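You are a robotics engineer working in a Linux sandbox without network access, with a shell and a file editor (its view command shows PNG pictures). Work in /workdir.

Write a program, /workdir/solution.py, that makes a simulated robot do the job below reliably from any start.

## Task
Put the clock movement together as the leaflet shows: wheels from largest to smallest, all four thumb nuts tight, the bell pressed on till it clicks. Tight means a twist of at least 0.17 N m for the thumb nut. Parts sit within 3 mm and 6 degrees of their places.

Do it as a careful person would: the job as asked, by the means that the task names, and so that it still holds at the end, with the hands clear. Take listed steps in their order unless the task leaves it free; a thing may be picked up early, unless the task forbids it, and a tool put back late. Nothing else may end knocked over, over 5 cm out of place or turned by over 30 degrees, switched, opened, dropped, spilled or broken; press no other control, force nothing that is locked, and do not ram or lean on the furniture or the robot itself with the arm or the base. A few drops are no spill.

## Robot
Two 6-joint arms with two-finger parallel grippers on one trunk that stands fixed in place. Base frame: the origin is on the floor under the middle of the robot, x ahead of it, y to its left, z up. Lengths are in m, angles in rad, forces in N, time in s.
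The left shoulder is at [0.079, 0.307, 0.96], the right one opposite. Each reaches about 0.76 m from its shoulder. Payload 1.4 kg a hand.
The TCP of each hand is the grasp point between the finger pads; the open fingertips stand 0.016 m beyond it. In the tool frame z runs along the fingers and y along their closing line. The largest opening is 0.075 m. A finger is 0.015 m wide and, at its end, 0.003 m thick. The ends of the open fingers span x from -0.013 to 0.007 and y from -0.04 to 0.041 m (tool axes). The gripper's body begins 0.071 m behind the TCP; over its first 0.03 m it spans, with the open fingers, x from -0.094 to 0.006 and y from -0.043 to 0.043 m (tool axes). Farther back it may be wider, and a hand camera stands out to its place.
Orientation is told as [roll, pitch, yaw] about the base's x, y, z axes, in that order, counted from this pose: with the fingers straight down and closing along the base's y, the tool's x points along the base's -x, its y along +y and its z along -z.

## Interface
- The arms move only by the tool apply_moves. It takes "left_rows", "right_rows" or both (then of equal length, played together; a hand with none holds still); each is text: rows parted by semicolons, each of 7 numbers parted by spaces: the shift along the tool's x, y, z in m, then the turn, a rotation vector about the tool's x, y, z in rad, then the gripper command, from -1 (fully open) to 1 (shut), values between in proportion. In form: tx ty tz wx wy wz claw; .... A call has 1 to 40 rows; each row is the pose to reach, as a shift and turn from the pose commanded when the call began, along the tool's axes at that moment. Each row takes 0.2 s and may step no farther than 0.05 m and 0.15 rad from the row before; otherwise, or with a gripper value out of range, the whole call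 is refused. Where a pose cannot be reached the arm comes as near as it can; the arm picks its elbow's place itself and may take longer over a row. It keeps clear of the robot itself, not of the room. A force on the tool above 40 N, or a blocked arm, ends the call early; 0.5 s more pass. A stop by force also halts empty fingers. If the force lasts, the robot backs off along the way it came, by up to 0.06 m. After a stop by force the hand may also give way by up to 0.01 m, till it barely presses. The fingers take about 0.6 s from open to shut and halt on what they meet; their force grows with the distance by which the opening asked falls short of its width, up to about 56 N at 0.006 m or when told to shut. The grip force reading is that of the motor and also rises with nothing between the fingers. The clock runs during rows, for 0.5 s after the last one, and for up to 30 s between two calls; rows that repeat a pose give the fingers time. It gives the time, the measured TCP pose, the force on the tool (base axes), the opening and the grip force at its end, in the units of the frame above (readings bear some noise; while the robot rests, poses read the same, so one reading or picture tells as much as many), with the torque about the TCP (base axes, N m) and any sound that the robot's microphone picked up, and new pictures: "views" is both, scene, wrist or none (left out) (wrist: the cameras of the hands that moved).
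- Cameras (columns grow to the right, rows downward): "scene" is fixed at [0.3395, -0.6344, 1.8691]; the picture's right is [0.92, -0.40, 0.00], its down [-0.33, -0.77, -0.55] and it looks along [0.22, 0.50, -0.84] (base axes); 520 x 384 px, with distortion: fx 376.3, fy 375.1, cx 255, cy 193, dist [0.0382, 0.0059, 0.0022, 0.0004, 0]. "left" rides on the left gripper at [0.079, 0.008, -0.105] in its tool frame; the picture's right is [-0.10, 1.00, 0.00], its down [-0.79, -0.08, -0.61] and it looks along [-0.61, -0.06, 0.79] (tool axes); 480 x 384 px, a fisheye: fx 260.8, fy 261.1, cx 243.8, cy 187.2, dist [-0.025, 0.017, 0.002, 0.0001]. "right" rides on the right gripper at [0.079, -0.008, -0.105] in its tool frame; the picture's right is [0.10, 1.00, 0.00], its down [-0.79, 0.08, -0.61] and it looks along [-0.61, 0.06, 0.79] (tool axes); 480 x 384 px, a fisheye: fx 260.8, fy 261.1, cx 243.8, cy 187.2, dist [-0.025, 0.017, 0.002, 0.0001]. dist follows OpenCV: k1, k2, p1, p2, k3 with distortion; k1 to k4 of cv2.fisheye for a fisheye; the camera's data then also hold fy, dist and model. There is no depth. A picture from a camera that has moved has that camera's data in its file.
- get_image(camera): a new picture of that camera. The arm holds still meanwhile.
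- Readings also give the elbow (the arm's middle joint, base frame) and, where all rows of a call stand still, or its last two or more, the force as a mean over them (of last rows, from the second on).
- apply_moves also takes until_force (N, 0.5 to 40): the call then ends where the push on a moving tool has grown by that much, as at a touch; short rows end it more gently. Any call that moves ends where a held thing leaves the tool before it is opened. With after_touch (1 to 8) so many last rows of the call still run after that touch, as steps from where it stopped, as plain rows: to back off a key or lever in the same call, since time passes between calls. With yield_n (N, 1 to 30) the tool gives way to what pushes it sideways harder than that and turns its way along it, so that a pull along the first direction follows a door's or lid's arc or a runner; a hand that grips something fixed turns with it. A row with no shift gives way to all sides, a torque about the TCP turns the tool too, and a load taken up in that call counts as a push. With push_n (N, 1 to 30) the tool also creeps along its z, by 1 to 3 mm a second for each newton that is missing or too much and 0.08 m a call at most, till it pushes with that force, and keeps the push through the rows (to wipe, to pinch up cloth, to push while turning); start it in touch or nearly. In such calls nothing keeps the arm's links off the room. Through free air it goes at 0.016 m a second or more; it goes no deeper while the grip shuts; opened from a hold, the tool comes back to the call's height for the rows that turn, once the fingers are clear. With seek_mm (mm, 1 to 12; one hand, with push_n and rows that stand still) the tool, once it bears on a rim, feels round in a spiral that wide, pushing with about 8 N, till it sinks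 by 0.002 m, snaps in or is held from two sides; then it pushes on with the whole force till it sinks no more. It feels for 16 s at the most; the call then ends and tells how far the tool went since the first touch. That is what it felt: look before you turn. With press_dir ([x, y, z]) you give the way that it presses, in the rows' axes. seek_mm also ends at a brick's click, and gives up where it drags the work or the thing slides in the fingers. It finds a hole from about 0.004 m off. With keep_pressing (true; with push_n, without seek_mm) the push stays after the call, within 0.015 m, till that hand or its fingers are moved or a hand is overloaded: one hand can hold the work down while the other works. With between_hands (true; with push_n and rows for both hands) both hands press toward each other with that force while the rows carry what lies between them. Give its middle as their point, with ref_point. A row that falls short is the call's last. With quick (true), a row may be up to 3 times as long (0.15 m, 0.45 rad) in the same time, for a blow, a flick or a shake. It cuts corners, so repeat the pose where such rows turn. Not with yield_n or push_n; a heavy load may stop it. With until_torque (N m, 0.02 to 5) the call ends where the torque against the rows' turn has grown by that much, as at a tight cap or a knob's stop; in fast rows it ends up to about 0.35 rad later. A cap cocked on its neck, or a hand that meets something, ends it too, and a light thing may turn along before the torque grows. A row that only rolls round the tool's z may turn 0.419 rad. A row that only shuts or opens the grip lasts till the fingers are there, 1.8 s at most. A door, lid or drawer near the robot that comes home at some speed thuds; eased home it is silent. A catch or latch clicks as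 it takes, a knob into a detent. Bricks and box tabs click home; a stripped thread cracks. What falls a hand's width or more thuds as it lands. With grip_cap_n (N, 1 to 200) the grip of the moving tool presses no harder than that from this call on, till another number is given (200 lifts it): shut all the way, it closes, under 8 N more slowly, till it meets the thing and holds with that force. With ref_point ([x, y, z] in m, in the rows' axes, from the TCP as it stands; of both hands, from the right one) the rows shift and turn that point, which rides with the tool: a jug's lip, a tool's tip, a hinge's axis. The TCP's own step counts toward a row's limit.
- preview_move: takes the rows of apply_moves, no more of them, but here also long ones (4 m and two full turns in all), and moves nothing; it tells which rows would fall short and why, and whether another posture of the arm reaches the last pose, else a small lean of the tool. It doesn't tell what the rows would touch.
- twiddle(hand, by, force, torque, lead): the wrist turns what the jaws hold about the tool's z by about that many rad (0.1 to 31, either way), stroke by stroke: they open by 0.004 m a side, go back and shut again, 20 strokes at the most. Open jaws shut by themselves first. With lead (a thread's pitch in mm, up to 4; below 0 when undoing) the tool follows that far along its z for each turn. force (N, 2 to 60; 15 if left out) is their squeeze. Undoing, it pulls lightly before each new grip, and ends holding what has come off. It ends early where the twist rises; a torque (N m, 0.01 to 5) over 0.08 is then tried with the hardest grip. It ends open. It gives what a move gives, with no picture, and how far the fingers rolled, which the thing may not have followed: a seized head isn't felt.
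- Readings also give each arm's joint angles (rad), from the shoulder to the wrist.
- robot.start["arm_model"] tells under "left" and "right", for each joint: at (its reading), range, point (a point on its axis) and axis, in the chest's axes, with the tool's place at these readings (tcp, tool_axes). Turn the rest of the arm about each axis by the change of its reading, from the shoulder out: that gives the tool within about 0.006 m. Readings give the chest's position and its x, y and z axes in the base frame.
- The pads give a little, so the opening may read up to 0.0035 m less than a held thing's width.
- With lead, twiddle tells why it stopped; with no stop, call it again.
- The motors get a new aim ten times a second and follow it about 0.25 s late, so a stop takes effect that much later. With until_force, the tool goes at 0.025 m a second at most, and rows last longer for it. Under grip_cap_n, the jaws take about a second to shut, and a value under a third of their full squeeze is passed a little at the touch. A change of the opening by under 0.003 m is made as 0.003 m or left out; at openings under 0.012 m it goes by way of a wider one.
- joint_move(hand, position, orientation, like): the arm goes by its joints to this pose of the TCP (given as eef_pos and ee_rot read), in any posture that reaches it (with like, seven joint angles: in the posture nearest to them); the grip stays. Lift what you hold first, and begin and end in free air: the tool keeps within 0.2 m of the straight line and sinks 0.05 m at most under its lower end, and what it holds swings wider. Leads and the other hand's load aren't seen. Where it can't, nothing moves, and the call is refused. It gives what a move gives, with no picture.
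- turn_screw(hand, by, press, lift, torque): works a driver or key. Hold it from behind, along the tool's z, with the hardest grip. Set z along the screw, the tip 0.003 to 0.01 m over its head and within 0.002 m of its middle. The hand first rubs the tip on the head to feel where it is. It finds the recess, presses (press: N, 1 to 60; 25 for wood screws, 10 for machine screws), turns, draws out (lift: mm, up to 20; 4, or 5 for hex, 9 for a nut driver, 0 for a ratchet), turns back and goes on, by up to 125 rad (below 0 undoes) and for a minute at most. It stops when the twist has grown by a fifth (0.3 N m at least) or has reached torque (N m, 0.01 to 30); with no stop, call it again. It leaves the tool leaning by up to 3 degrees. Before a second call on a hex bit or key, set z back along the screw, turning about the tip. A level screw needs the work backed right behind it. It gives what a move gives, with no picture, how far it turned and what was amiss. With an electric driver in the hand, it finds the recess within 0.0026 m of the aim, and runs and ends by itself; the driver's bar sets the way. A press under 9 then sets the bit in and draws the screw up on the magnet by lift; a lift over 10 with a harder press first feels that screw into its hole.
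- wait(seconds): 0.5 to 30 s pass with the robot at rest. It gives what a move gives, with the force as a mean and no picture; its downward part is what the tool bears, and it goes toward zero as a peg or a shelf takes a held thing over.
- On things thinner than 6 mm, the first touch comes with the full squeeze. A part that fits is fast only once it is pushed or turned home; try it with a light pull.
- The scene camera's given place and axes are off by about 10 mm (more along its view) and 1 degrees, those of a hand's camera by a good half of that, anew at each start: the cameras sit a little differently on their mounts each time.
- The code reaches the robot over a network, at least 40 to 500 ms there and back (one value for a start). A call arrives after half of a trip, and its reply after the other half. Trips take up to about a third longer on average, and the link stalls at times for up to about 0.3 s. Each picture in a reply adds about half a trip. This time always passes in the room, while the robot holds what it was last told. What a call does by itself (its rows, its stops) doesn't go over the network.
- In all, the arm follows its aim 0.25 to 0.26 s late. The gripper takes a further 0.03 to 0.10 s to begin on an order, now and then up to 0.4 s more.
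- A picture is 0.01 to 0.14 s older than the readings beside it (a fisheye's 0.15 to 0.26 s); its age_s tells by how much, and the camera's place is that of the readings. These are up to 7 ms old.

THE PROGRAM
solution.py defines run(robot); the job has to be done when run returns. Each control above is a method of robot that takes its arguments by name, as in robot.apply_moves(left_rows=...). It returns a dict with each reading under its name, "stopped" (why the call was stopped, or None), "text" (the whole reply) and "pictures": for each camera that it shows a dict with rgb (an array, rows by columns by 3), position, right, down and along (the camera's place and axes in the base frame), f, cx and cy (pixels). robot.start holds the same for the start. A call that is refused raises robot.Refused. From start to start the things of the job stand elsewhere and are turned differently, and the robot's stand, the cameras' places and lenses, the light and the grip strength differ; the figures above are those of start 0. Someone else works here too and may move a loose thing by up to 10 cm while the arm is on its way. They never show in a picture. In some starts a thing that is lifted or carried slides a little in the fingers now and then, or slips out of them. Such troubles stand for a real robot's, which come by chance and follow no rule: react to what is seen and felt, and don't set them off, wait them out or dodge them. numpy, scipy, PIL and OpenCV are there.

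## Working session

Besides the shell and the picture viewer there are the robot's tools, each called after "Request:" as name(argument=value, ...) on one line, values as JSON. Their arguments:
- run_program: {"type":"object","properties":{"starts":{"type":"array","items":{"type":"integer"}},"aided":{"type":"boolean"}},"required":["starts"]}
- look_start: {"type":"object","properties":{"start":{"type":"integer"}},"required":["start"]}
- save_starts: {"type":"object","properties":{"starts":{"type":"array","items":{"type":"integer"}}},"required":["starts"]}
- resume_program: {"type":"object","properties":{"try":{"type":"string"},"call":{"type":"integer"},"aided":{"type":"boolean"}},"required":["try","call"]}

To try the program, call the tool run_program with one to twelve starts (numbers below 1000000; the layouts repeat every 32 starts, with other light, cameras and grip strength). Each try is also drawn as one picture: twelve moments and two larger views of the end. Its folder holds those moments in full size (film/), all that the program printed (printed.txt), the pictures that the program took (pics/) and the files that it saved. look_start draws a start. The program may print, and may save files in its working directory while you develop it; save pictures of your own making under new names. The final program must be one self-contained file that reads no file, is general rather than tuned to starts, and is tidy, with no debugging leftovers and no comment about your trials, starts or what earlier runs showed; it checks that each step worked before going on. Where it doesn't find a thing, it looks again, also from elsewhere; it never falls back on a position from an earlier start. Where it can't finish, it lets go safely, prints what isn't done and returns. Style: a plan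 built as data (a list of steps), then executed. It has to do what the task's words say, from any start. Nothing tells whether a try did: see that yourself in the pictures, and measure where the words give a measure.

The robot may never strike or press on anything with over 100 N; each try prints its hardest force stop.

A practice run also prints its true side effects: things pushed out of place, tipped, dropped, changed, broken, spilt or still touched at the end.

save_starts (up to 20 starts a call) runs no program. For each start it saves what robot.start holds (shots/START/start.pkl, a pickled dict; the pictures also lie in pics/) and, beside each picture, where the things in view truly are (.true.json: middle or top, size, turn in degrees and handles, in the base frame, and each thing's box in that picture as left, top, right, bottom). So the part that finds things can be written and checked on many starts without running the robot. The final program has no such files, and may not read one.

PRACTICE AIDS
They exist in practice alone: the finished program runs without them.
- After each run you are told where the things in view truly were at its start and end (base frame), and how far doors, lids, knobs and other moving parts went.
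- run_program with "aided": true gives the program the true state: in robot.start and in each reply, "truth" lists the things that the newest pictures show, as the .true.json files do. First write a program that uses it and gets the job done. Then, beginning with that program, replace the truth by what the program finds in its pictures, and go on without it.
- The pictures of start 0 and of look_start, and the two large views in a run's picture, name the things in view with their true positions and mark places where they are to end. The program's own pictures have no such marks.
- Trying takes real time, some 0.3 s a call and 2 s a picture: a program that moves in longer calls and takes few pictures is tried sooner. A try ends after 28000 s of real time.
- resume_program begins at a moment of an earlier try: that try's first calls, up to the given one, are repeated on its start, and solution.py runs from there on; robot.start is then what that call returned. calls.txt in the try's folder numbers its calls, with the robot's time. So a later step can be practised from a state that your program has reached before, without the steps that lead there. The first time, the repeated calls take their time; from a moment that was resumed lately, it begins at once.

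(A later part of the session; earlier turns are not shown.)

```bash
cd /workdir; cat dev/cam.py dev/data.py dev/fit0.py; cat dev/mk.sh; cat dev/mont.py dev/crop.py; python3 tmp/tab.py
```

```text
import numpy as np, cv2, json
from scipy.spatial.transform import Rotation as Ro
class Cam:
    def __init__(s,d,rgb=None):
        s.rgb=d['rgb'] if rgb is None else rgb
        s.p=np.array(d['position'],float);M=np.array([d['right'],d['down'],d['along']],float).T
        u,_,v=np.linalg.svd(M);s.R=u@v
        s.f=np.array([d['f'],d.get('fy',d['f'])]);s.c=np.array([d['cx'],d['cy']]);s.k=np.array(d['dist']);s.fish=d['model']=='fisheye'
    def pix(s,X):
        if s.fish:
            r=np.hypot(X[...,0],X[...,1])+1e-12;t=np.arctan2(r,X[...,2]);t2=t*t;k=s.k
            return X[...,:2]*(t*(1+t2*(k[0]+t2*(k[1]+t2*(k[2]+t2*k[3]))))/r)[...,None]*s.f+s.c
        x,y=X[...,0]/X[...,2],X[...,1]/X[...,2];r2=x*x+y*y;k=s.k;g=1+r2*(k[0]+r2*(k[1]+r2*k[4]))
        return np.stack([x*g+2*k[2]*x*y+k[3]*(r2+2*x*x),y*g+k[2]*(r2+2*y*y)+2*k[3]*x*y],-1)*s.f+s.c
    def proj(s,P): return s.pix((np.asarray(P)-s.p)@s.R)
    def ray(s,uv):
        m=(np.asarray(uv,float)-s.c)/s.f;r=np.hypot(m[...,0],m[...,1])+1e-12;t=r.copy();k=s.k
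        for _ in range(8): t2=t*t;t=r/(1+t2*(k[0]+t2*(k[1]+t2*(k[2]+t2*k[3]))))
        return np.concatenate([m*(np.sin(t)/r)[...,None],np.cos(t)[...,None]],-1)
def load(path):
    return Cam(json.load(open(path[:-4]+'.json')),cv2.imread(path)[...,::-1].copy())
import pickle,glob,numpy as np
from cam import Cam
def pics(run):
    L=pickle.load(open(f'/workdir/runs/{run}/log.pkl','rb'));T={}
    for n,k,o in L:
        for t in o.get('truth',[]): T[(t['name'],tuple(t['centre']))]=t
    out=[]
    for i,(n,k,o) in enumerate(L):
        for c,p in o.get('pictures',{}).items():
            tag=k.get('tag');out.append(dict(i=i,hand=c,cam=Cam(p),label=tag[0] if tag else n,rep=o,tag=tag,run=run))
    return out,list(T.values())
import numpy as np,cv2
from scipy.spatial.transform import Rotation as Ro
from kin import *
from cam import *
def rot(w): return cv2.Rodrigues(np.asarray(w,float))[0]
def segs(a,b,step):
    a,b=np.array(a,float),np.array(b,float);n=max(1,int(round(np.linalg.norm(b-a)/step)))
    return a+(b-a)*((np.arange(n)+.5)/n)[:,None],np.tile((b-a)/n,(n,1))
def profiles(cam,img,X,D,reach):
    uv=cam.pix(X);t=cam.pix(X+D*.5)-cam.pix(X-D*.5);L=np.linalg.norm(t,axis=1,keepdims=True)+1e-9
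    n=np.stack([-t[:,1],t[:,0]],1)/L
    s=np.arange(-reach-1,reach+1.01,.5);along=np.linspace(-.4,.4,5)
    G=uv[:,None,None]+along[None,:,None,None]*t[:,None,None]+s[None,None,:,None]*n[:,None,None]
    G=G.reshape(-1,len(s),2).astype(np.float32)
    V=cv2.remap(img,G[...,0],G[...,1],cv2.INTER_CUBIC,borderMode=cv2.BORDER_REPLICATE).reshape(len(X),5,len(s),-1).mean(1)
    return uv,n,s[2:-2],(V[:,4:]-V[:,:-4])/2
def peaks(s,g,sig):
    w=g*np.exp(-.5*(s/sig)**2)
    top=np.zeros_like(g,bool);top[:,1:-1]=(g[:,1:-1]>=g[:,:-2])&(g[:,1:-1]>g[:,2:])
    k=np.argmax(np.where(top,w,-1e9),1).clip(1,len(s)-2);i=np.arange(len(g))
    a,b,c=g[i,k-1],g[i,k],g[i,k+1]
    return s[k]+.5*(.5*(a-c)/np.minimum(a-2*b+c,-1e-6)).clip(-1,1),np.where(top[i,k],b,0)
def jac(cam,X,n,c):
    e=1e-5;uv=cam.pix(X);A=np.stack([((cam.pix(X+d*e)-uv)*n).sum(1)/e for d in np.eye(3)],1)
    return np.hstack([A,np.cross(X-c,A)])
def gripper_mask(cam):
    a=cam.rgb.astype(np.float32);a=cv2.GaussianBlur(a,(0,0),1.5)
    m=((a.max(2)-a.min(2))<.3*a.max(2)+4)&(a.max(2)<110);m[:110]=0
    m=cv2.morphologyEx(m.astype(np.uint8),cv2.MORPH_OPEN,np.ones((3,3)))
    n,l=cv2.connectedComponents(m);keep=np.unique(l[300:,150:330]);keep=keep[keep>0]
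    return cv2.dilate(np.isin(l,keep).astype(np.uint8),np.ones((9,9)))>0
def plate_edges(g):
    hx,hy,z=g[:3];C=[(hx,hy,z),(-hx,hy,z),(-hx,-hy,z),(hx,-hy,z)]
    S=[segs(np.array(C[i])*.97+np.array(C[(i+1)%4])*.03,np.array(C[i])*.03+np.array(C[(i+1)%4])*.97,.006) for i in range(4)]
    return np.vstack([s[0] for s in S]),np.vstack([s[1] for s in S])
def coarse(cam,img,X,D,mask,reach=30):
    uv,n,s,g=profiles(cam,img,X,D,reach);g=np.clip(-g[...,0],0,12);g[~visible(cam,uv,mask)]=0
    g=cv2.GaussianBlur(g,(0,1),3)
    best=(-1,)
    for a in np.radians(np.arange(-6,6.1,2)):
        c=uv.mean(0);base=((uv-c)@np.array([[0,a],[-a,0]])*n).sum(1)
        sh=np.stack(np.meshgrid(np.arange(-24,25,2),np.arange(-24,25,2)),-1).reshape(-1,2)
        k=np.clip(np.round((sh@n.T+base-s[0])*2).astype(int),0,len(s)-1);sc=g[np.arange(len(g)),k].sum(1)
        if sc.max()>best[0]: best=(sc.max(),sh[sc.argmax()]@n.T+base)
    return best[1],n
def visible(cam,uv,mask):
    H,W=mask.shape;u=uv.round().astype(int);ok=(u[:,0]>3)&(u[:,0]<W-4)&(u[:,1]>3)&(u[:,1]<H-4)
    ok[ok]=~mask[u[ok,1],u[ok,0]];return ok
STUD=[(.06,.039),(-.06,.039),(-.06,-.039),(.06,-.039)];PIN=[(-.036,-.002),(-.0046,.0114),(.0184,-.0092),(.0392,.0068)]
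def rods(eye,G):
    P=[];D=[];ID=[]
    for k,(xy,r,z1) in enumerate([(s,G['rs'],.087) for s in G['stud']]+[(s,G['rp'],G['zp']) for s in G['pin']]):
        v=eye[:2]-xy;d=np.linalg.norm(v);v=v/d;u=np.array([-v[1],v[0]])
        for sg in (1,-1):
            q=xy+r*(sg*u*np.sqrt(max(0,1-(r/d)**2))+v*r/d);a,b=segs([*q,G['z']+.002],[*q,z1-.001],.007);P.append(a);D.append(b*sg);ID+=[(k,sg)]*len(a)
    return np.vstack(P),np.vstack(D),ID
GEO=dict(hx=.072,hy=.051,z=.033,stud=np.array(STUD),pin=np.array(PIN),rs=.0025,rp=.0017,zp=.065)
def fit_plate(cam,R,t,G=GEO,use_rods=True):
    a=cam.rgb.astype(np.float32);a=a*(60/np.median(a[20:150,:,1]));img=a[...,1]-.5*a[...,2];mask=gripper_mask(cam)
    P,D=plate_edges([G['hx'],G['hy'],G['z']]);c0=np.array([0,0,G['z']])
    prior=np.diag(1/np.array([.02]*3+[.06]*3)**2);acc=np.zeros(6)
    def step(J,d,w,c):
        nonlocal R,t,acc
        W=w.copy()
        for _ in range(4):
            x=np.linalg.solve(J.T@(J*W[:,None])+prior,J.T@(W*d)-prior@acc);r=d-J@x;W=w/(1+(r/sc)**2)
        acc=acc+x;Q=rot(x[3:]);t=c+Q@(t-c)+x[:3];R=Q@R;return r,W,J.T@(J*W[:,None])
    X=P@R.T+t;d,n=coarse(cam,img,X,D@R.T,mask);sc=5;c=R@c0+t;step(jac(cam,X,n,c),d,np.ones(len(d))*.05,c)
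    for reach in (10,7,5,3,2,2):
        X=P@R.T+t;uv,n,s,g=profiles(cam,img,X,D@R.T,reach);d,st=peaks(s,-g[...,0],reach*.7);w=np.clip(st/8,0,1)**2*visible(cam,uv,mask);ID=[(-1,0)]*len(P);PP=P
        if reach<=3 and use_rods:
            P2,D2,I2=rods(-R.T@t,G);X2=P2@R.T+t;uv2,n2,s,g=profiles(cam,a,X2,D2@R.T,reach);d2,st=peaks(s,np.linalg.norm(g,axis=2),reach*.5)
            X=np.vstack([X,X2]);n=np.vstack([n,n2]);uv=np.vstack([uv,uv2]);d=np.r_[d,d2];w=np.r_[w,.5*np.clip(st/12,0,1)**2*visible(cam,uv2,mask)];ID=ID+I2;PP=np.vstack([P,P2])
        sc=reach/4;c=R@c0+t;r,W,Hh=step(jac(cam,X,n,c),d,w*4,c)
    return R,t,dict(uv=uv,n=n,d=d,r=r,W=W,w=w,H=Hh,ID=ID,P=PP)
def overlay(cam,info,z=3,box=None):
    im=cv2.resize(cam.rgb[...,::-1],None,fx=z,fy=z,interpolation=cv2.INTER_CUBIC)
    for uv,n,d,W in zip(info['uv'],info['n'],info['d'],info['W']):
        p=((uv+.5)*z-.5)*8;cv2.circle(im,(int(p[0]),int(p[1])),8,(0,255,0) if W>.7 else (0,0,255),-1,cv2.LINE_AA,3)
    if box is None:
        c=np.median(info['uv'],0).astype(int);box=(max(0,c[0]-130),max(0,c[1]-90));box+=(box[0]+260,box[1]+190)
    return im[box[1]*z:box[3]*z,box[0]*z:box[2]*z]
#!/bin/bash
cd /workdir/dev; (sed '/^if __name__/,$d' kin.py; cat explib.py "$@") > ../solution.py
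import sys,cv2,numpy as np
def mont(ims,out,cols=3,scale=1.0,labels=None):
    ims=[cv2.resize(i,None,fx=scale,fy=scale,interpolation=cv2.INTER_CUBIC if scale>1 else cv2.INTER_AREA) if scale!=1 else i.copy() for i in ims]
    h=max(i.shape[0] for i in ims);w=max(i.shape[1] for i in ims);rows=-(-len(ims)//cols)
    M=np.zeros((rows*h,cols*w,3),np.uint8)
    for k,i in enumerate(ims):
        if labels: cv2.putText(i,str(labels[k]),(3,14),0,0.45,(255,255,0),1)
        M[k//cols*h:k//cols*h+i.shape[0],k%cols*w:k%cols*w+i.shape[1]]=i
    cv2.imwrite(out,M)
if __name__=='__main__':
    fs=sys.argv[3:];mont([cv2.imread(f) for f in fs],'/workdir/tmp/m.png',int(sys.argv[1]),float(sys.argv[2]),[f.split('/')[-1] for f in fs])
import sys,cv2,numpy as np
from mont import mont
# crop.py cols scale file:x0,y0,x1,y1 ...
ims=[];L=[]
for a in sys.argv[3:]:
    f,b=a.split(':');x0,y0,x1,y1=map(int,b.split(','))
    ims.append(cv2.imread(f)[y0:y1,x0:x1]);L.append(f.split('/')[-1]+' '+b)
mont(ims,'/workdir/tmp/m.png',int(sys.argv[1]),float(sys.argv[2]),L)
== 0 L [0.2973, 0.41, 1.023] R [0.298, -0.2587, 1.0199] chest [-0.0, 0.0001, 0.9599] cam [ 0.3395 -0.6344  1.8691] 376.3
  pillar(0.467,0.214,0.789,-82) pillar(0.475,0.158,0.789,-82) pillar(0.482,0.103,0.789,-82) pillar(0.489,0.047,0.789,-82) back plate(0.481,-0.107,0.803,-97) front plate(0.473,-0.311,0.786,-77) copper bell(0.665,-0.417,0.774,-54) large wheel(0.532,0.242,0.788,-82) middle wheel(0.552,0.094,0.788,-82) plate rest(0.488,-0.305,0.765,-90) small wheel(0.560,0.031,0.788,-82) spring barrel(0.542,0.166,0.788,-82) nut(0.535,-0.441,0.767,88) nut(0.591,-0.149,0.767,58) nut(0.643,-0.503,0.767,34) nut(0.669,-0.170,0.767,143)
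== 1 L [0.2503, 0.4808, 1.009] R [0.2731, -0.4437, 0.9847] chest [-0.0, -0.0002, 0.9599] cam [ 0.1234 -0.5985  1.7696] 317.9
  pillar(0.382,0.376,0.789,-84) pillar(0.388,0.321,0.789,-84) pillar(0.395,0.265,0.789,-84) pillar(0.401,0.209,0.789,-84) back plate(0.375,0.027,0.803,-91) front plate(0.376,-0.160,0.786,-97) copper bell(0.525,-0.074,0.774,27) green baize board(0.429,0.296,0.772,-84) large wheel(0.448,0.404,0.788,-84) middle wheel(0.464,0.255,0.788,-84) small wheel(0.471,0.192,0.788,-84) spring barrel(0.456,0.327,0.788,-84) nut(0.339,-0.278,0.767,-91) nut(0.468,-0.416,0.767,-141) nut(0.476,-0.304,0.767,-90) nut(0.478,-0.172,0.767,0)
== 2 L [0.3061, 0.3812, 0.9904] R [0.3239, -0.3306, 0.9914] chest [-0.0001, -0.0, 0.9601] cam [ 0.3023 -0.688   1.8477] 354.7
  pillar(0.439,0.048,0.789,-92) pillar(0.441,0.104,0.789,-92) pillar(0.442,0.160,0.789,-92) pillar(0.444,0.216,0.789,-92) back plate(0.603,-0.285,0.803,72) front plate(0.414,-0.305,0.786,104) copper bell(0.452,-0.442,0.774,-145) large wheel(0.512,0.234,0.788,-92) middle wheel(0.508,0.084,0.788,-92) plate rest(0.439,-0.310,0.765,-90) small wheel(0.507,0.021,0.788,-92) spring barrel(0.510,0.157,0.788,-92) nut(0.376,-0.450,0.767,109) nut(0.470,-0.510,0.767,103) nut(0.527,-0.545,0.767,58) nut(0.620,-0.485,0.767,56)
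== 3 L [0.2303, 0.4968, 1.0296] R [0.2865, -0.4214, 0.9844] chest [0.0001, -0.0, 0.9599] cam [0.1322 0.7561 2.1022] 475.3
  pillar(0.484,0.268,0.789,-94) pillar(0.488,0.324,0.789,-94) pillar(0.493,0.380,0.789,-94) pillar(0.497,0.436,0.789,-94) back plate(0.516,0.100,0.803,-92) front plate(0.659,-0.081,0.776,-88) copper bell(0.525,-0.305,0.774,26) green baize board(0.528,0.348,0.772,-94) large wheel(0.566,0.450,0.788,-94) middle wheel(0.555,0.301,0.788,-94) small wheel(0.550,0.238,0.788,-94) spring barrel(0.560,0.373,0.788,-94) nut(0.417,-0.256,0.767,-116) nut(0.489,-0.175,0.767,-3) nut(0.550,-0.195,0.767,107) nut(0.628,-0.234,0.767,-132)
== 4 L [0.3011, 0.3951, 0.9898] R [0.3109, -0.2424, 0.9916] chest [0.0001, 0.0001, 0.96] cam [-0.1576 -1.0063  1.8291] 441.9
  pillar(0.427,0.214,0.789,-88) pillar(0.430,0.158,0.789,-88) pillar(0.432,0.102,0.789,-88) pillar(0.434,0.047,0.789,-88) back plate(0.514,-0.123,0.803,76) front plate(0.384,-0.321,0.786,-118) copper bell(0.431,-0.456,0.774,-94) large wheel(0.495,0.237,0.788,-88) middle wheel(0.501,0.087,0.788,-88) plate rest(0.384,-0.321,0.765,-118) small wheel(0.503,0.024,0.788,-88) spring barrel(0.498,0.160,0.788,-88) nut(0.334,-0.522,0.767,-6) nut(0.343,-0.184,0.767,-42) nut(0.507,-0.301,0.767,146) nut(0.523,-0.471,0.767,29)
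== 5 L [0.286, 0.4301, 0.9892] R [0.3255, -0.2246, 0.9915] chest [0.0001, 0.0001, 0.96] cam [0.0108 0.4305 1.8164] 423.3
  pillar(0.436,0.243,0.789,-75) pillar(0.451,0.189,0.789,-75) pillar(0.465,0.135,0.789,-75) pillar(0.479,0.081,0.789,-75) back plate(0.534,-0.088,0.803,-87) front plate(0.358,-0.178,0.786,-86) copper bell(0.458,-0.300,0.774,150) large wheel(0.497,0.280,0.788,-75) middle wheel(0.535,0.135,0.788,-75) plate rest(0.358,-0.178,0.765,-86) small wheel(0.551,0.074,0.788,-75) spring barrel(0.517,0.206,0.788,-75) nut(0.319,-0.067,0.767,43) nut(0.370,-0.319,0.767,-160) nut(0.390,-0.393,0.767,57) nut(0.553,-0.276,0.767,-99)
== 6 L [0.2514, 0.4769, 0.9843] R [0.2635, -0.0761, 0.9863] chest [0.0001, -0.0001, 0.9599] cam [ 0.2228 -0.8571  1.5354] 330.7
  pillar(0.388,0.338,0.789,-69) pillar(0.409,0.286,0.789,-69) pillar(0.429,0.234,0.789,-69) pillar(0.449,0.182,0.789,-69) back plate(0.366,0.016,0.803,-97) front plate(0.484,-0.370,0.776,50) copper bell(0.490,-0.209,0.774,-97) large wheel(0.445,0.381,0.788,-69) middle wheel(0.499,0.242,0.788,-69) plate rest(0.388,-0.155,0.765,-90) small wheel(0.522,0.183,0.788,-69) spring barrel(0.473,0.310,0.788,-69) nut(0.327,-0.387,0.767,157) nut(0.424,-0.248,0.767,-141) nut(0.473,-0.009,0.767,66) nut(0.543,-0.037,0.767,-39)
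== 7 L [0.2926, 0.4151, 0.9907] R [0.2236, -0.5026, 0.9899] chest [0.0001, -0.0001, 0.9601] cam [ 0.2432 -0.9518  1.5683] 296.6
  pillar(0.440,0.185,0.789,-75) pillar(0.455,0.130,0.789,-75) pillar(0.469,0.076,0.789,-75) pillar(0.483,0.022,0.789,-75) back plate(0.537,-0.125,0.803,-16) front plate(0.425,-0.317,0.786,-104) copper bell(0.408,-0.577,0.774,52) large wheel(0.501,0.221,0.788,-75) middle wheel(0.539,0.076,0.788,-75) plate rest(0.438,-0.305,0.765,-90) small wheel(0.555,0.015,0.788,-75) spring barrel(0.521,0.147,0.788,-75) nut(0.436,-0.499,0.767,-89) nut(0.525,-0.274,0.767,-107) nut(0.533,-0.561,0.767,101) nut(0.622,-0.326,0.767,132)
== 8 L [0.2553, 0.4734, 0.9807] R [0.3115, -0.12, 0.9921] chest [-0.0, 0.0001, 0.9599] cam [0.2721 0.6092 1.8151] 353.5
  pillar(0.479,0.187,0.789,-90) pillar(0.480,0.243,0.789,-90) pillar(0.480,0.299,0.789,-90) pillar(0.480,0.355,0.789,-90) back plate(0.467,0.027,0.803,-149) front plate(0.440,-0.163,0.786,-94) copper bell(0.577,-0.394,0.774,-70) large wheel(0.548,0.374,0.788,-90) middle wheel(0.548,0.224,0.788,-90) plate rest(0.440,-0.163,0.765,-94) small wheel(0.547,0.161,0.788,-90) spring barrel(0.548,0.297,0.788,-90) nut(0.460,-0.307,0.767,-138) nut(0.550,-0.251,0.767,73) nut(0.607,-0.227,0.767,-15) nut(0.634,-0.119,0.767,-10)
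== 9 L [0.2362, 0.4926, 1.0285] R [0.2832, -0.4272, 0.9905] chest [0.0, -0.0, 0.9599] cam [ 0.2826 -0.5089  1.8192] 327.3
  pillar(0.435,0.410,0.789,-75) pillar(0.449,0.356,0.789,-75) pillar(0.463,0.301,0.789,-75) pillar(0.477,0.247,0.789,-75) back plate(0.594,0.082,0.803,21) front plate(0.462,-0.137,0.786,-99) copper bell(0.479,-0.339,0.774,-68) green baize board(0.493,0.337,0.772,-75) large wheel(0.495,0.446,0.788,-75) middle wheel(0.533,0.301,0.788,-75) small wheel(0.549,0.240,0.788,-75) spring barrel(0.515,0.372,0.788,-75) nut(0.590,-0.157,0.767,-102) nut(0.658,-0.237,0.767,-90) nut(0.683,-0.059,0.767,-173) nut(0.686,-0.162,0.767,69)
== 10 L [0.2512, 0.4765, 0.9901] R [0.2744, -0.4501, 0.9892] chest [0.0001, -0.0, 0.9599] cam [0.406  0.6357 1.8161] 349.1
  pillar(0.489,0.165,0.789,-94) pillar(0.493,0.221,0.789,-94) pillar(0.497,0.277,0.789,-94) pillar(0.501,0.333,0.789,-94) back plate(0.571,0.012,0.803,-171) front plate(0.653,-0.169,0.782,-133,tilt6) copper bell(0.541,-0.482,0.774,35) large wheel(0.570,0.348,0.788,-94) middle wheel(0.560,0.198,0.788,-94) plate rest(0.538,-0.205,0.765,-90) small wheel(0.555,0.135,0.788,-94) spring barrel(0.565,0.271,0.788,-94) nut(0.467,-0.105,0.767,-143) nut(0.521,-0.311,0.767,48) nut(0.573,-0.423,0.767,8) nut(0.719,-0.342,0.767,89)
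== 11 L [0.2674, 0.4546, 1.0108] R [0.2911, -0.1628, 0.9919] chest [-0.0002, 0.0002, 0.96] cam [ 0.0534 -0.4564  1.8461] 330.5
  pillar(0.387,0.124,0.789,-113) pillar(0.409,0.176,0.789,-113) pillar(0.431,0.227,0.789,-113) pillar(0.453,0.279,0.789,-113) back plate(0.486,-0.045,0.803,-2) front plate(0.440,-0.208,0.786,-109) copper bell(0.418,-0.422,0.774,3) large wheel(0.523,0.271,0.788,-113) middle wheel(0.465,0.133,0.788,-113) plate rest(0.440,-0.208,0.765,-109) small wheel(0.440,0.075,0.788,-113) spring barrel(0.493,0.200,0.788,-113) nut(0.316,-0.439,0.767,-102) nut(0.361,-0.365,0.767,5) nut(0.561,-0.364,0.767,-47) nut(0.570,-0.162,0.767,57)
== 12 L [0.2989, 0.1525, 0.9917] R [0.2676, -0.0592, 0.9913] chest [0.0001, 0.0001, 0.9599] cam [-0.3464 -0.7504  1.834 ] 473.7
  pillar(0.330,0.272,0.789,-111) pillar(0.350,0.324,0.789,-111) pillar(0.370,0.376,0.789,-111) pillar(0.390,0.429,0.789,-111) back plate(0.405,0.088,0.803,90) front plate(0.473,-0.144,0.776,-180) copper bell(0.343,-0.226,0.774,-101) large wheel(0.460,0.424,0.788,-111) middle wheel(0.407,0.283,0.788,-111) plate rest(0.338,-0.105,0.765,-90) small wheel(0.385,0.224,0.788,-111) spring barrel(0.433,0.352,0.788,-111) nut(0.310,-0.310,0.767,2) nut(0.416,-0.393,0.767,69) nut(0.425,-0.231,0.767,-41) nut(0.514,0.009,0.767,-70)
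== 13 L [0.2684, 0.454, 1.0196] R [0.2589, -0.4719, 0.985] chest [-0.0002, 0.0002, 0.9601] cam [0.1557 0.7427 2.1194] 514.6
  pillar(0.479,0.146,0.789,-97) pillar(0.486,0.201,0.789,-97) pillar(0.493,0.257,0.789,-97) pillar(0.500,0.313,0.789,-97) back plate(0.424,-0.016,0.803,-94) front plate(0.590,-0.178,0.776,9) copper bell(0.411,-0.509,0.774,-30) large wheel(0.570,0.324,0.788,-97) middle wheel(0.551,0.175,0.788,-97) plate rest(0.438,-0.205,0.765,-90) small wheel(0.543,0.113,0.788,-97) spring barrel(0.560,0.248,0.788,-97) nut(0.413,-0.406,0.767,99) nut(0.421,-0.318,0.767,-117) nut(0.558,-0.270,0.767,0) nut(0.628,-0.325,0.767,91)
== 14 L [0.28, 0.4393, 0.9848] R [0.3348, -0.2085, 0.9866] chest [-0.0, -0.0001, 0.96] cam [ 0.331  -0.5934  1.8203] 322.9
  pillar(0.499,0.111,0.789,-100) pillar(0.508,0.166,0.789,-100) pillar(0.517,0.222,0.789,-100) pillar(0.526,0.277,0.789,-100) back plate(0.477,-0.074,0.803,-90) front plate(0.478,-0.278,0.786,-102) copper bell(0.505,-0.413,0.774,-118) large wheel(0.597,0.285,0.788,-100) middle wheel(0.572,0.137,0.788,-100) plate rest(0.485,-0.262,0.765,-88) small wheel(0.562,0.075,0.788,-100) spring barrel(0.584,0.209,0.788,-100) nut(0.426,-0.445,0.767,-169) nut(0.445,-0.401,0.767,89) nut(0.608,-0.284,0.767,114) nut(0.649,-0.339,0.767,-35)
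== 15 L [0.2476, 0.483, 1.0229] R [0.2777, -0.4424, 0.9933] chest [-0.0001, -0.0001, 0.96] cam [ 0.3197 -0.7299  1.6828] 337.8
  pillar(0.416,0.425,0.789,-85) pillar(0.421,0.369,0.789,-85) pillar(0.426,0.313,0.789,-85) pillar(0.432,0.257,0.789,-85) back plate(0.489,0.066,0.803,148) front plate(0.594,-0.333,0.776,84) copper bell(0.479,-0.196,0.774,-25) green baize board(0.461,0.344,0.772,-85) large wheel(0.481,0.451,0.788,-85) middle wheel(0.496,0.302,0.788,-85) small wheel(0.502,0.239,0.788,-85) spring barrel(0.489,0.374,0.788,-85) nut(0.401,-0.282,0.767,-164) nut(0.402,-0.191,0.767,50) nut(0.476,-0.346,0.767,-71) nut(0.600,-0.063,0.767,72)
== 16 L [0.2918, 0.4158, 0.9884] R [0.3052, -0.2501, 0.9916] chest [-0.0001, 0.0, 0.96] cam [ 0.0997 -0.4055  2.3282] 514.6
  pillar(0.418,0.056,0.789,-93) pillar(0.421,0.112,0.789,-93) pillar(0.423,0.168,0.789,-93) pillar(0.426,0.224,0.789,-93) back plate(0.478,-0.116,0.803,18) front plate(0.451,-0.319,0.786,-79) copper bell(0.466,-0.552,0.774,79) large wheel(0.495,0.240,0.788,-93) middle wheel(0.488,0.090,0.788,-93) plate rest(0.451,-0.319,0.765,-79) small wheel(0.485,0.027,0.788,-93) spring barrel(0.491,0.163,0.788,-93) nut(0.451,-0.455,0.767,49) nut(0.549,-0.240,0.767,-66) nut(0.598,-0.345,0.767,-5) nut(0.610,-0.175,0.767,-79)
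== 17 L [0.2885, 0.4233, 0.9884] R [0.2817, -0.1787, 1.0233] chest [-0.0, 0.0001, 0.96] cam [ 0.3067 -0.2772  2.0031] 362.2
  pillar(0.441,0.128,0.789,-117) pillar(0.467,0.178,0.789,-117) pillar(0.492,0.228,0.789,-117) pillar(0.518,0.277,0.789,-117) back plate(0.503,-0.083,0.803,-179) front plate(0.412,-0.288,0.786,-89) copper bell(0.586,-0.322,0.774,-37) large wheel(0.588,0.264,0.788,-117) middle wheel(0.519,0.131,0.788,-117) plate rest(0.412,-0.288,0.765,-89) small wheel(0.490,0.075,0.788,-117) spring barrel(0.552,0.196,0.788,-117) nut(0.415,-0.435,0.767,-62) nut(0.548,-0.461,0.767,30) nut(0.555,-0.392,0.767,-48) nut(0.629,-0.146,0.767,142)
== 18 L [0.2999, 0.1505, 0.9916] R [0.2763, -0.4434, 0.9887] chest [-0.0, -0.0001, 0.96] cam [0.1985 0.3089 1.9224] 353.8
  pillar(0.390,0.326,0.789,-89) pillar(0.390,0.382,0.789,-89) pillar(0.391,0.270,0.789,-89) pillar(0.392,0.214,0.789,-89) back plate(0.530,0.025,0.803,-133) front plate(0.422,-0.184,0.786,103,tilt1) copper bell(0.482,-0.364,0.774,-93) green baize board(0.429,0.298,0.772,-89) large wheel(0.457,0.403,0.788,-89) middle wheel(0.459,0.253,0.788,-89) small wheel(0.460,0.190,0.788,-89) spring barrel(0.458,0.326,0.788,-89) nut(0.395,-0.052,0.767,37) nut(0.401,-0.393,0.767,-143) nut(0.540,-0.185,0.767,-167) nut(0.587,-0.155,0.767,93)
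== 19 L [0.2829, 0.4276, 0.9824] R [0.2873, -0.1699, 0.9861] chest [-0.0002, 0.0001, 0.9598] cam [ 0.1134 -1.1539  1.7214] 440.7
  pillar(0.439,0.067,0.789,-103) pillar(0.452,0.121,0.789,-103) pillar(0.465,0.176,0.789,-103) pillar(0.477,0.230,0.789,-103) back plate(0.424,-0.104,0.803,-85) front plate(0.535,-0.289,0.776,74) copper bell(0.561,-0.453,0.774,145) large wheel(0.548,0.235,0.788,-103) middle wheel(0.514,0.088,0.788,-103) plate rest(0.388,-0.305,0.765,-90) small wheel(0.500,0.027,0.788,-103) spring barrel(0.531,0.160,0.788,-103) nut(0.324,-0.190,0.767,-85) nut(0.331,-0.475,0.767,-101) nut(0.338,-0.394,0.767,68) nut(0.436,-0.442,0.767,-81)
== 20 L [0.2621, 0.4666, 0.9892] R [0.2625, -0.4594, 1.0262] chest [-0.0001, -0.0, 0.96] cam [ 0.3256 -0.738   1.6599] 319.1
  pillar(0.468,0.150,0.789,-98) pillar(0.475,0.205,0.789,-98) pillar(0.483,0.261,0.789,-98) pillar(0.491,0.316,0.789,-98) back plate(0.643,-0.003,0.803,-167) front plate(0.507,-0.201,0.786,-96) copper bell(0.686,-0.137,0.774,-98) green baize board(0.517,0.227,0.772,-98) large wheel(0.561,0.327,0.788,-98) middle wheel(0.540,0.178,0.788,-98) small wheel(0.532,0.116,0.788,-98) spring barrel(0.550,0.250,0.788,-98) nut(0.475,-0.409,0.767,-80) nut(0.547,-0.323,0.767,60) nut(0.644,-0.403,0.767,-177) nut(0.666,-0.197,0.767,107)
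== 21 L [0.2374, 0.4867, 1.027] R [0.2814, -0.4338, 1.012] chest [0.0, -0.0001, 0.96] cam [0.0883 0.829  2.0117] 434.0
  pillar(0.483,0.399,0.789,-77) pillar(0.495,0.345,0.789,-77) pillar(0.508,0.290,0.789,-77) pillar(0.521,0.236,0.789,-77) back plate(0.460,0.086,0.803,-2) front plate(0.566,-0.109,0.776,-103) copper bell(0.378,-0.248,0.774,54) desk fan vanes(0.653,-0.600,1.025,999) large wheel(0.544,0.434,0.788,-77) middle wheel(0.578,0.288,0.788,-77) small wheel(0.593,0.227,0.788,-77) spring barrel(0.562,0.359,0.788,-77) nut(0.385,-0.354,0.767,-134) nut(0.450,-0.287,0.767,-131) nut(0.455,-0.201,0.767,-94) nut(0.564,-0.302,0.767,103)
== 22 L [0.2285, 0.5031, 1.0089] R [0.2895, -0.4172, 0.9851] chest [0.0, 0.0001, 0.9602] cam [ 0.2115 -0.4807  1.8256] 352.4
  pillar(0.444,0.253,0.789,-91) pillar(0.445,0.309,0.789,-91) pillar(0.446,0.365,0.789,-91) pillar(0.446,0.421,0.789,-91) back plate(0.474,0.071,0.803,-85) front plate(0.628,0.022,0.776,-86) copper bell(0.515,-0.270,0.774,3) green baize board(0.483,0.336,0.772,-91) large wheel(0.515,0.440,0.788,-91) middle wheel(0.513,0.290,0.788,-91) small wheel(0.512,0.227,0.788,-91) spring barrel(0.514,0.363,0.788,-91) nut(0.456,-0.220,0.767,-109) nut(0.535,-0.335,0.767,-82) nut(0.576,-0.196,0.767,-43) nut(0.606,-0.319,0.767,80)
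== 23 L [0.2762, 0.4432, 0.984] R [0.2872, -0.1688, 1.0249] chest [-0.0, -0.0002, 0.96] cam [-0.0422 -0.5247  1.7385] 328.6
  pillar(0.373,0.327,0.789,-85) pillar(0.378,0.271,0.789,-85) pillar(0.383,0.215,0.789,-85) pillar(0.388,0.160,0.789,-85) back plate(0.387,-0.006,0.803,-98) front plate(0.517,-0.253,0.776,99) copper bell(0.550,-0.072,0.774,79) large wheel(0.438,0.353,0.788,-85) middle wheel(0.452,0.204,0.788,-85) plate rest(0.388,-0.205,0.765,-90) small wheel(0.458,0.141,0.788,-85) spring barrel(0.445,0.276,0.788,-85) nut(0.334,-0.320,0.767,83) nut(0.348,-0.421,0.767,102) nut(0.421,-0.408,0.767,-22) nut(0.513,-0.406,0.767,-103)
== 24 L [0.2608, 0.0859, 0.9922] R [0.2877, -0.1696, 1.0288] chest [0.0001, -0.0001, 0.96] cam [0.2954 0.0358 2.0237] 431.6
  pillar(0.323,0.170,0.789,-92) pillar(0.324,0.226,0.789,-92) pillar(0.326,0.282,0.789,-92) pillar(0.328,0.338,0.789,-92) back plate(0.446,-0.015,0.803,134) front plate(0.388,-0.205,0.786,-90) copper bell(0.414,-0.339,0.774,106) large wheel(0.396,0.356,0.788,-92) middle wheel(0.392,0.206,0.788,-92) plate rest(0.388,-0.205,0.765,-90) small wheel(0.390,0.143,0.788,-92) spring barrel(0.394,0.279,0.788,-92) nut(0.382,-0.436,0.767,102) nut(0.445,-0.492,0.767,-10) nut(0.516,-0.197,0.767,82) nut(0.528,-0.449,0.767,40)
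== 25 L [0.3406, 0.2418, 0.9918] R [0.2943, -0.4069, 0.9891] chest [-0.0001, -0.0001, 0.96] cam [ 0.0371 -0.4266  1.8026] 370.7
  pillar(0.324,0.413,0.789,-86) pillar(0.327,0.357,0.789,-86) pillar(0.331,0.301,0.789,-86) pillar(0.334,0.245,0.789,-86) back plate(0.433,0.112,0.803,7) front plate(0.372,-0.146,0.786,-91) copper bell(0.494,-0.290,0.774,-155) green baize board(0.367,0.330,0.772,-86) large wheel(0.390,0.437,0.788,-86) middle wheel(0.400,0.287,0.788,-86) small wheel(0.403,0.224,0.788,-86) spring barrel(0.395,0.360,0.788,-86) nut(0.459,0.006,0.767,78) nut(0.463,-0.102,0.767,-59) nut(0.512,-0.024,0.767,75) nut(0.559,-0.081,0.767,-35)
== 26 L [0.2775, 0.4429, 0.9842] R [0.3032, -0.1428, 0.9913] chest [-0.0001, -0.0001, 0.9602] cam [-0.6081  0.9695  2.0833] 514.6
  pillar(0.427,0.247,0.789,-81) pillar(0.436,0.192,0.789,-81) pillar(0.444,0.137,0.789,-81) pillar(0.453,0.081,0.789,-81) back plate(0.361,-0.073,0.803,-92) front plate(0.544,-0.147,0.776,-60) copper bell(0.486,-0.433,0.774,166) large wheel(0.491,0.278,0.788,-81) middle wheel(0.514,0.130,0.788,-81) plate rest(0.388,-0.255,0.765,-90) small wheel(0.524,0.067,0.788,-81) spring barrel(0.503,0.202,0.788,-81) nut(0.389,-0.330,0.767,132) nut(0.414,-0.399,0.767,-141) nut(0.520,-0.289,0.767,-87) nut(0.568,-0.321,0.767,105)
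== 27 L [0.2972, 0.4074, 0.9882] R [0.3163, -0.2349, 0.9913] chest [0.0001, 0.0001, 0.96] cam [ 0.2068 -0.2314  2.02  ] 466.6
  pillar(0.429,0.172,0.789,-89) pillar(0.431,0.116,0.789,-89) pillar(0.432,0.060,0.789,-89) pillar(0.433,0.004,0.789,-89) back plate(0.614,-0.059,0.803,-93) front plate(0.425,-0.313,0.786,75) copper bell(0.578,-0.440,0.774,-164) large wheel(0.497,0.193,0.788,-89) middle wheel(0.500,0.044,0.788,-89) plate rest(0.417,-0.326,0.765,-108) small wheel(0.502,-0.019,0.788,-89) spring barrel(0.499,0.116,0.788,-89) nut(0.487,-0.179,0.767,-148) nut(0.513,-0.528,0.767,131) nut(0.538,-0.361,0.767,176) nut(0.594,-0.293,0.767,112)
== 28 L [0.2486, 0.4782, 0.9898] R [0.2743, -0.4458, 0.9899] chest [0.0, -0.0001, 0.96] cam [0.3542 0.5591 1.8512] 364.5
  pillar(0.470,0.181,0.789,-102) pillar(0.482,0.236,0.789,-102) pillar(0.493,0.291,0.789,-102) pillar(0.504,0.346,0.789,-102) back plate(0.618,0.015,0.803,173) front plate(0.495,-0.149,0.786,-4) copper bell(0.638,-0.337,0.774,-32) green baize board(0.524,0.255,0.772,-102) large wheel(0.575,0.351,0.788,-102) middle wheel(0.544,0.205,0.788,-102) small wheel(0.532,0.143,0.788,-102) spring barrel(0.559,0.276,0.788,-102) nut(0.421,-0.394,0.767,-40) nut(0.423,-0.294,0.767,-93) nut(0.570,-0.364,0.767,120) nut(0.635,-0.109,0.767,1)
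== 29 L [0.259, 0.4686, 0.9898] R [0.2491, -0.1085, 1.0311] chest [-0.0, -0.0, 0.9601] cam [0.1791 0.5216 1.8312] 370.6
  pillar(0.400,0.089,0.789,-92) pillar(0.402,0.145,0.789,-92) pillar(0.404,0.201,0.789,-92) pillar(0.407,0.257,0.789,-92) back plate(0.614,0.112,0.803,-87) front plate(0.433,-0.151,0.786,-88) copper bell(0.538,-0.139,0.774,6) large wheel(0.475,0.274,0.788,-92) middle wheel(0.469,0.124,0.788,-92) plate rest(0.432,-0.135,0.765,-85) small wheel(0.467,0.061,0.788,-92) spring barrel(0.472,0.197,0.788,-92) nut(0.388,-0.357,0.767,-82) nut(0.394,-0.258,0.767,-16) nut(0.436,-0.332,0.767,-56) nut(0.504,-0.302,0.767,-36)
== 30 L [0.31, 0.1204, 0.9916] R [0.2727, -0.4511, 0.9895] chest [0.0002, 0.0001, 0.9599] cam [0.1679 0.7254 2.0762] 437.2
  pillar(0.375,0.170,0.789,-91) pillar(0.376,0.226,0.789,-91) pillar(0.377,0.282,0.789,-91) pillar(0.378,0.338,0.789,-91) back plate(0.608,0.036,0.803,73) front plate(0.464,-0.191,0.786,-14) copper bell(0.429,-0.510,0.774,99) green baize board(0.414,0.252,0.772,-91) large wheel(0.446,0.357,0.788,-91) middle wheel(0.444,0.207,0.788,-91) small wheel(0.443,0.144,0.788,-91) spring barrel(0.445,0.280,0.788,-91) nut(0.452,-0.328,0.767,-103) nut(0.524,-0.414,0.767,-60) nut(0.595,-0.115,0.767,-8) nut(0.616,-0.175,0.767,157)
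== 31 L [0.2892, 0.4197, 0.9903] R [0.3093, -0.2447, 0.9914] chest [0.0001, 0.0002, 0.96] cam [ 0.2039 -0.1197  2.0398] 460.7
  pillar(0.366,0.118,0.789,-97) pillar(0.372,0.173,0.789,-97) pillar(0.379,0.229,0.789,-97) pillar(0.386,0.285,0.789,-97) back plate(0.426,-0.059,0.803,13) front plate(0.391,-0.237,0.786,85) copper bell(0.524,-0.376,0.774,-81) large wheel(0.456,0.296,0.788,-97) middle wheel(0.438,0.147,0.788,-97) plate rest(0.422,-0.263,0.765,-93) small wheel(0.430,0.085,0.788,-97) spring barrel(0.446,0.220,0.788,-97) nut(0.321,-0.430,0.767,108) nut(0.370,-0.507,0.767,52) nut(0.550,-0.167,0.767,-8) nut(0.574,-0.485,0.767,116)
```

View /workdir/start0/pics/000_scene.png

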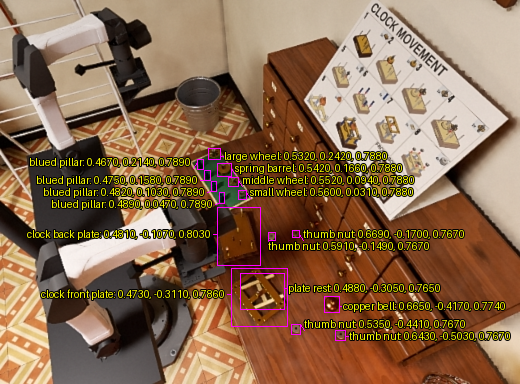

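```bash
cd /workdir; cat dev/e4.py dev/e5.py; ls runs/007_start1/pics runs/008_start1/pics; cat runs/007_start1/printed.txt | head -40
```

```text
def run(robot):
    r=Log(robot);r.label=None;rng=np.random.default_rng(int(r.start['pictures']['scene']['f']*10))
    L,Rr=Arm(r,'left'),Arm(r,'right');T={}
    def upd(o):
        for t in o.get('truth',[]): T[(t['name'],tuple(t['centre']))]=t
    def get(n): return [t for (m,c),t in T.items() if m==n]
    upd(r.start)
    def view(A,p,label,lo=5,hi=33,dy=25,dith=False):
        dyaw=rng.uniform(-dy,dy);t=need_tilt(A.h,p,dyaw,lo)
        if t is None: dyaw=0;t=need_tilt(A.h,p,dyaw,lo)
        if t is None: return
        if t<hi: t=rng.uniform(t,hi)
        R=ori(radial(A.h,p)+dyaw,t)
        if not feasible(A.h,p,R): return
        r.label=label;upd(A.play(A.via(p,R)+(A.dither(p,R) if dith else [(np.array(p),R)]),views='wrist'))
    def home(A):
        p=np.array([0.3,0.42*SIDE[A.h],0.98]);A.play(A.via(p,ori(20*SIDE[A.h],5)))
    try:
        for A in (L,Rr):
            p=np.array([0.3,0.42*SIDE[A.h],0.98]);R=ori(20*SIDE[A.h],5)
            r.joint_move(hand=A.h,position=list(p),orientation=list(Ro.from_matrix(R@DOWN).as_euler('xyz')));A.p,A.R=p,R
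        r.label='home';r.tag=('home',);upd(r.get_image(camera='scene'))
        for A in (L,Rr):
            for y in (0.38,0.2,0.02):
                p=np.array([0.45,y*SIDE[A.h],1.03]);R=ori(radial(A.h,p)*.7,22);r.label='over';upd(A.play(A.jpath(p,R)+[(p,R)],views='wrist'))
            b=get('clock back plate')[0]
            for i in range(5):
                view(A,np.array(b['centre'])*[1,1,0]+[rng.uniform(-.05,.03),rng.uniform(-.05,.05),0.89],'back',lo=10,dith=True)
            names=['spring barrel','large wheel','middle wheel','small wheel','blued pillar'] if A is L else ['clock front plate','clock front plate','thumb nut','copper bell']
            for n in names:
                for t in get(n)[:3]:
                    view(A,np.array([*t['centre'][:2],t['foot_top_z'][1]+0.04]),n,lo=15)
            home(A)
    finally: r.save()
def run(robot):
    r=Log(robot);r.label=None;rng=np.random.default_rng(int(r.start['pictures']['scene']['f']*10))
    L,Rr=Arm(r,'left'),Arm(r,'right')
    b=[t for t in r.start['truth'] if t['name']=='clock back plate'][0];c=np.array(b['centre'])
    def home(A):
        p=np.array([0.3,0.42*SIDE[A.h],0.98]);A.play(A.via(p,ori(20*SIDE[A.h],5)))
    try:
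        for A in (L,Rr):
            p=np.array([0.2,0.5*SIDE[A.h],0.98]);R=ori(50*SIDE[A.h],5)
            r.joint_move(hand=A.h,position=list(p),orientation=list(Ro.from_matrix(R@DOWN).as_euler('xyz')));A.p,A.R=p,R
        for A in (L,Rr):
            r.label='fing'
            p=np.array([0.35,0.6*SIDE[A.h],1.15]);R=ori(55*SIDE[A.h],55);A.play(A.jpath(p,R))
            for g in (-1,-.3,.35,.62,1,-1): A.play([(p,R,g)]*4,views='wrist')
            home(A)
            def at(tilt,dyaw,z=0.885,back=0.0):
                a=np.radians(radial(A.h,c)+dyaw);p=np.array([c[0]-back*np.cos(a),c[1]-back*np.sin(a),z])
                t=need_tilt(A.h,p+[0,0,.012],dyaw,tilt)
                return (p,ori(radial(A.h,p)+dyaw,t+3)) if t is not None else None
            p,R=at(12,0);r.label='back';A.play(A.via(p,R)+[(p,R)],views='wrist');q=ik(A.h,p,R)[0]
            r.label='sweep';sg=np.array([1,-1,1,1,1,1])
            for a in [.01,.02,.03,.04,.03,.02,.01,0,-.01,-.02,-.03,-.02,-.01,0]:
                A.play([fk(A.h,q+a*sg)]*2,views='wrist')
            r.label='dith'
            for i in range(8):
                t=p+rng.uniform(-.004,.004,3);A.play([(t,R)]+A.dither(t,R),views='wrist')
            r.label='var'
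            for tilt,dy in [(0,0),(0,30),(0,-30),(0,70),(0,-70),(20,40),(20,-40),(30,0),(30,20),(38,-15),(12,10),(12,-10)]:
                x=at(tilt,dy,0.9,0.01)
                if x and feasible(A.h,*x): A.play(A.jpath(*x)+A.dither(*x),views='wrist')
            home(A)
    finally: r.save()
runs/007_start1/pics:
000_left.json
000_left.png
000_right.json
000_right.png
000_scene.json
000_scene.png
003_scene.json
003_scene.png
004_left.json
004_left.png
005_left.json
005_left.png
006_left.json
006_left.png
008_left.json
008_left.png
009_left.json
009_left.png
011_left.json
011_left.png
012_left.json
012_left.png
014_left.json
014_left.png
015_left.json
015_left.png
017_left.json
017_left.png
018_left.json
018_left.png
020_left.json
020_left.png
021_left.json
021_left.png
023_left.json
023_left.png
024_left.json
024_left.png
027_right.json
027_right.png
028_right.json
028_right.png
030_right.json
030_right.png
031_right.json
031_right.png
033_right.json
033_right.png
034_right.json
034_right.png
036_right.json
036_right.png
037_right.json
037_right.png
039_right.json
039_right.png
040_right.json
040_right.png
042_right.json
042_right.png
043_right.json
043_right.png
045_right.json
045_right.png
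046_right.json
046_right.png

runs/008_start1/pics:
000_left.json
000_left.png
000_right.json
000_right.png
000_scene.json
000_scene.png
004_left.json
004_left.png
006_left.json
006_left.png
007_left.json
007_left.png
008_left.json
008_left.png
009_left.json
009_left.png
011_left.json
011_left.png
013_left.json
013_left.png
015_left.json
015_left.png
016_left.json
016_left.png
017_left.json
017_left.png
018_left.json
018_left.png
019_left.json
019_left.png
021_left.json
021_left.png
022_left.json
022_left.png
023_left.json
023_left.png
024_left.json
024_left.png
025_left.json
025_left.png
027_left.json
027_left.png
028_left.json
028_left.png
029_left.json
029_left.png
030_left.json
030_left.png
031_left.json
031_left.png
033_left.json
033_left.png
034_left.json
034_left.png
036_left.json
036_left.png
037_left.json
037_left.png
039_left.json
039_left.png
040_left.json
040_left.png
042_left.json
042_left.png
043_left.json
043_left.png
045_left.json
045_left.png
046_left.json
046_left.png
048_left.json
048_left.png
050_left.json
050_left.png
052_left.json
052_left.png
054_left.json
054_left.png
055_left.json
055_left.png
057_left.json
057_left.png
058_left.json
058_left.png
060_left.json
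060_left.png
061_left.json
061_left.png
066_right.json
066_right.png
067_right.json
067_right.png
068_right.json
068_right.png
069_right.json
069_right.png
071_right.json
071_right.png
072_right.json
072_right.png
075_right.json
075_right.png
076_right.json
076_right.png
077_right.json
077_right.png
079_right.json
079_right.png
080_right.json
080_right.png
081_right.json
081_right.png
082_right.json
082_right.png
083_right.json
083_right.png
084_right.json
084_right.png
085_right.json
085_right.png
087_right.json
087_right.png
088_right.json
088_right.png
089_right.json
089_right.png
090_right.json
090_right.png
091_right.json
091_right.png
092_right.json
092_right.png
094_right.json
094_right.png
095_right.json
095_right.png
096_right.json
096_right.png
098_right.json
098_right.png
099_right.json
099_right.png
100_right.json
100_right.png
101_right.json
101_right.png
103_right.json
103_right.png
104_right.json
104_right.png
105_right.json
105_right.png
107_right.json
107_right.png
108_right.json
108_right.png
110_right.json
110_right.png
111_right.json
111_right.png
113_right.json
113_right.png
114_right.json
114_right.png
115_right.json
115_right.png
116_right.json
116_right.png
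118_right.json
118_right.png
```

```bash
cd /workdir/dev; python3 mont.py 3 1.0 ../runs/008_start1/pics/{004,006,007,008,009}_left.png ../runs/008_start1/pics/066_right.png; cp ../tmp/m.png ../tmp/m1.png;  python3 mont.py 3 1.0 ../runs/007_start1/pics/{008,014,017,020}_left.png ../runs/007_start1/pics/{039,045}_right.png
```

```text
(no output)
```

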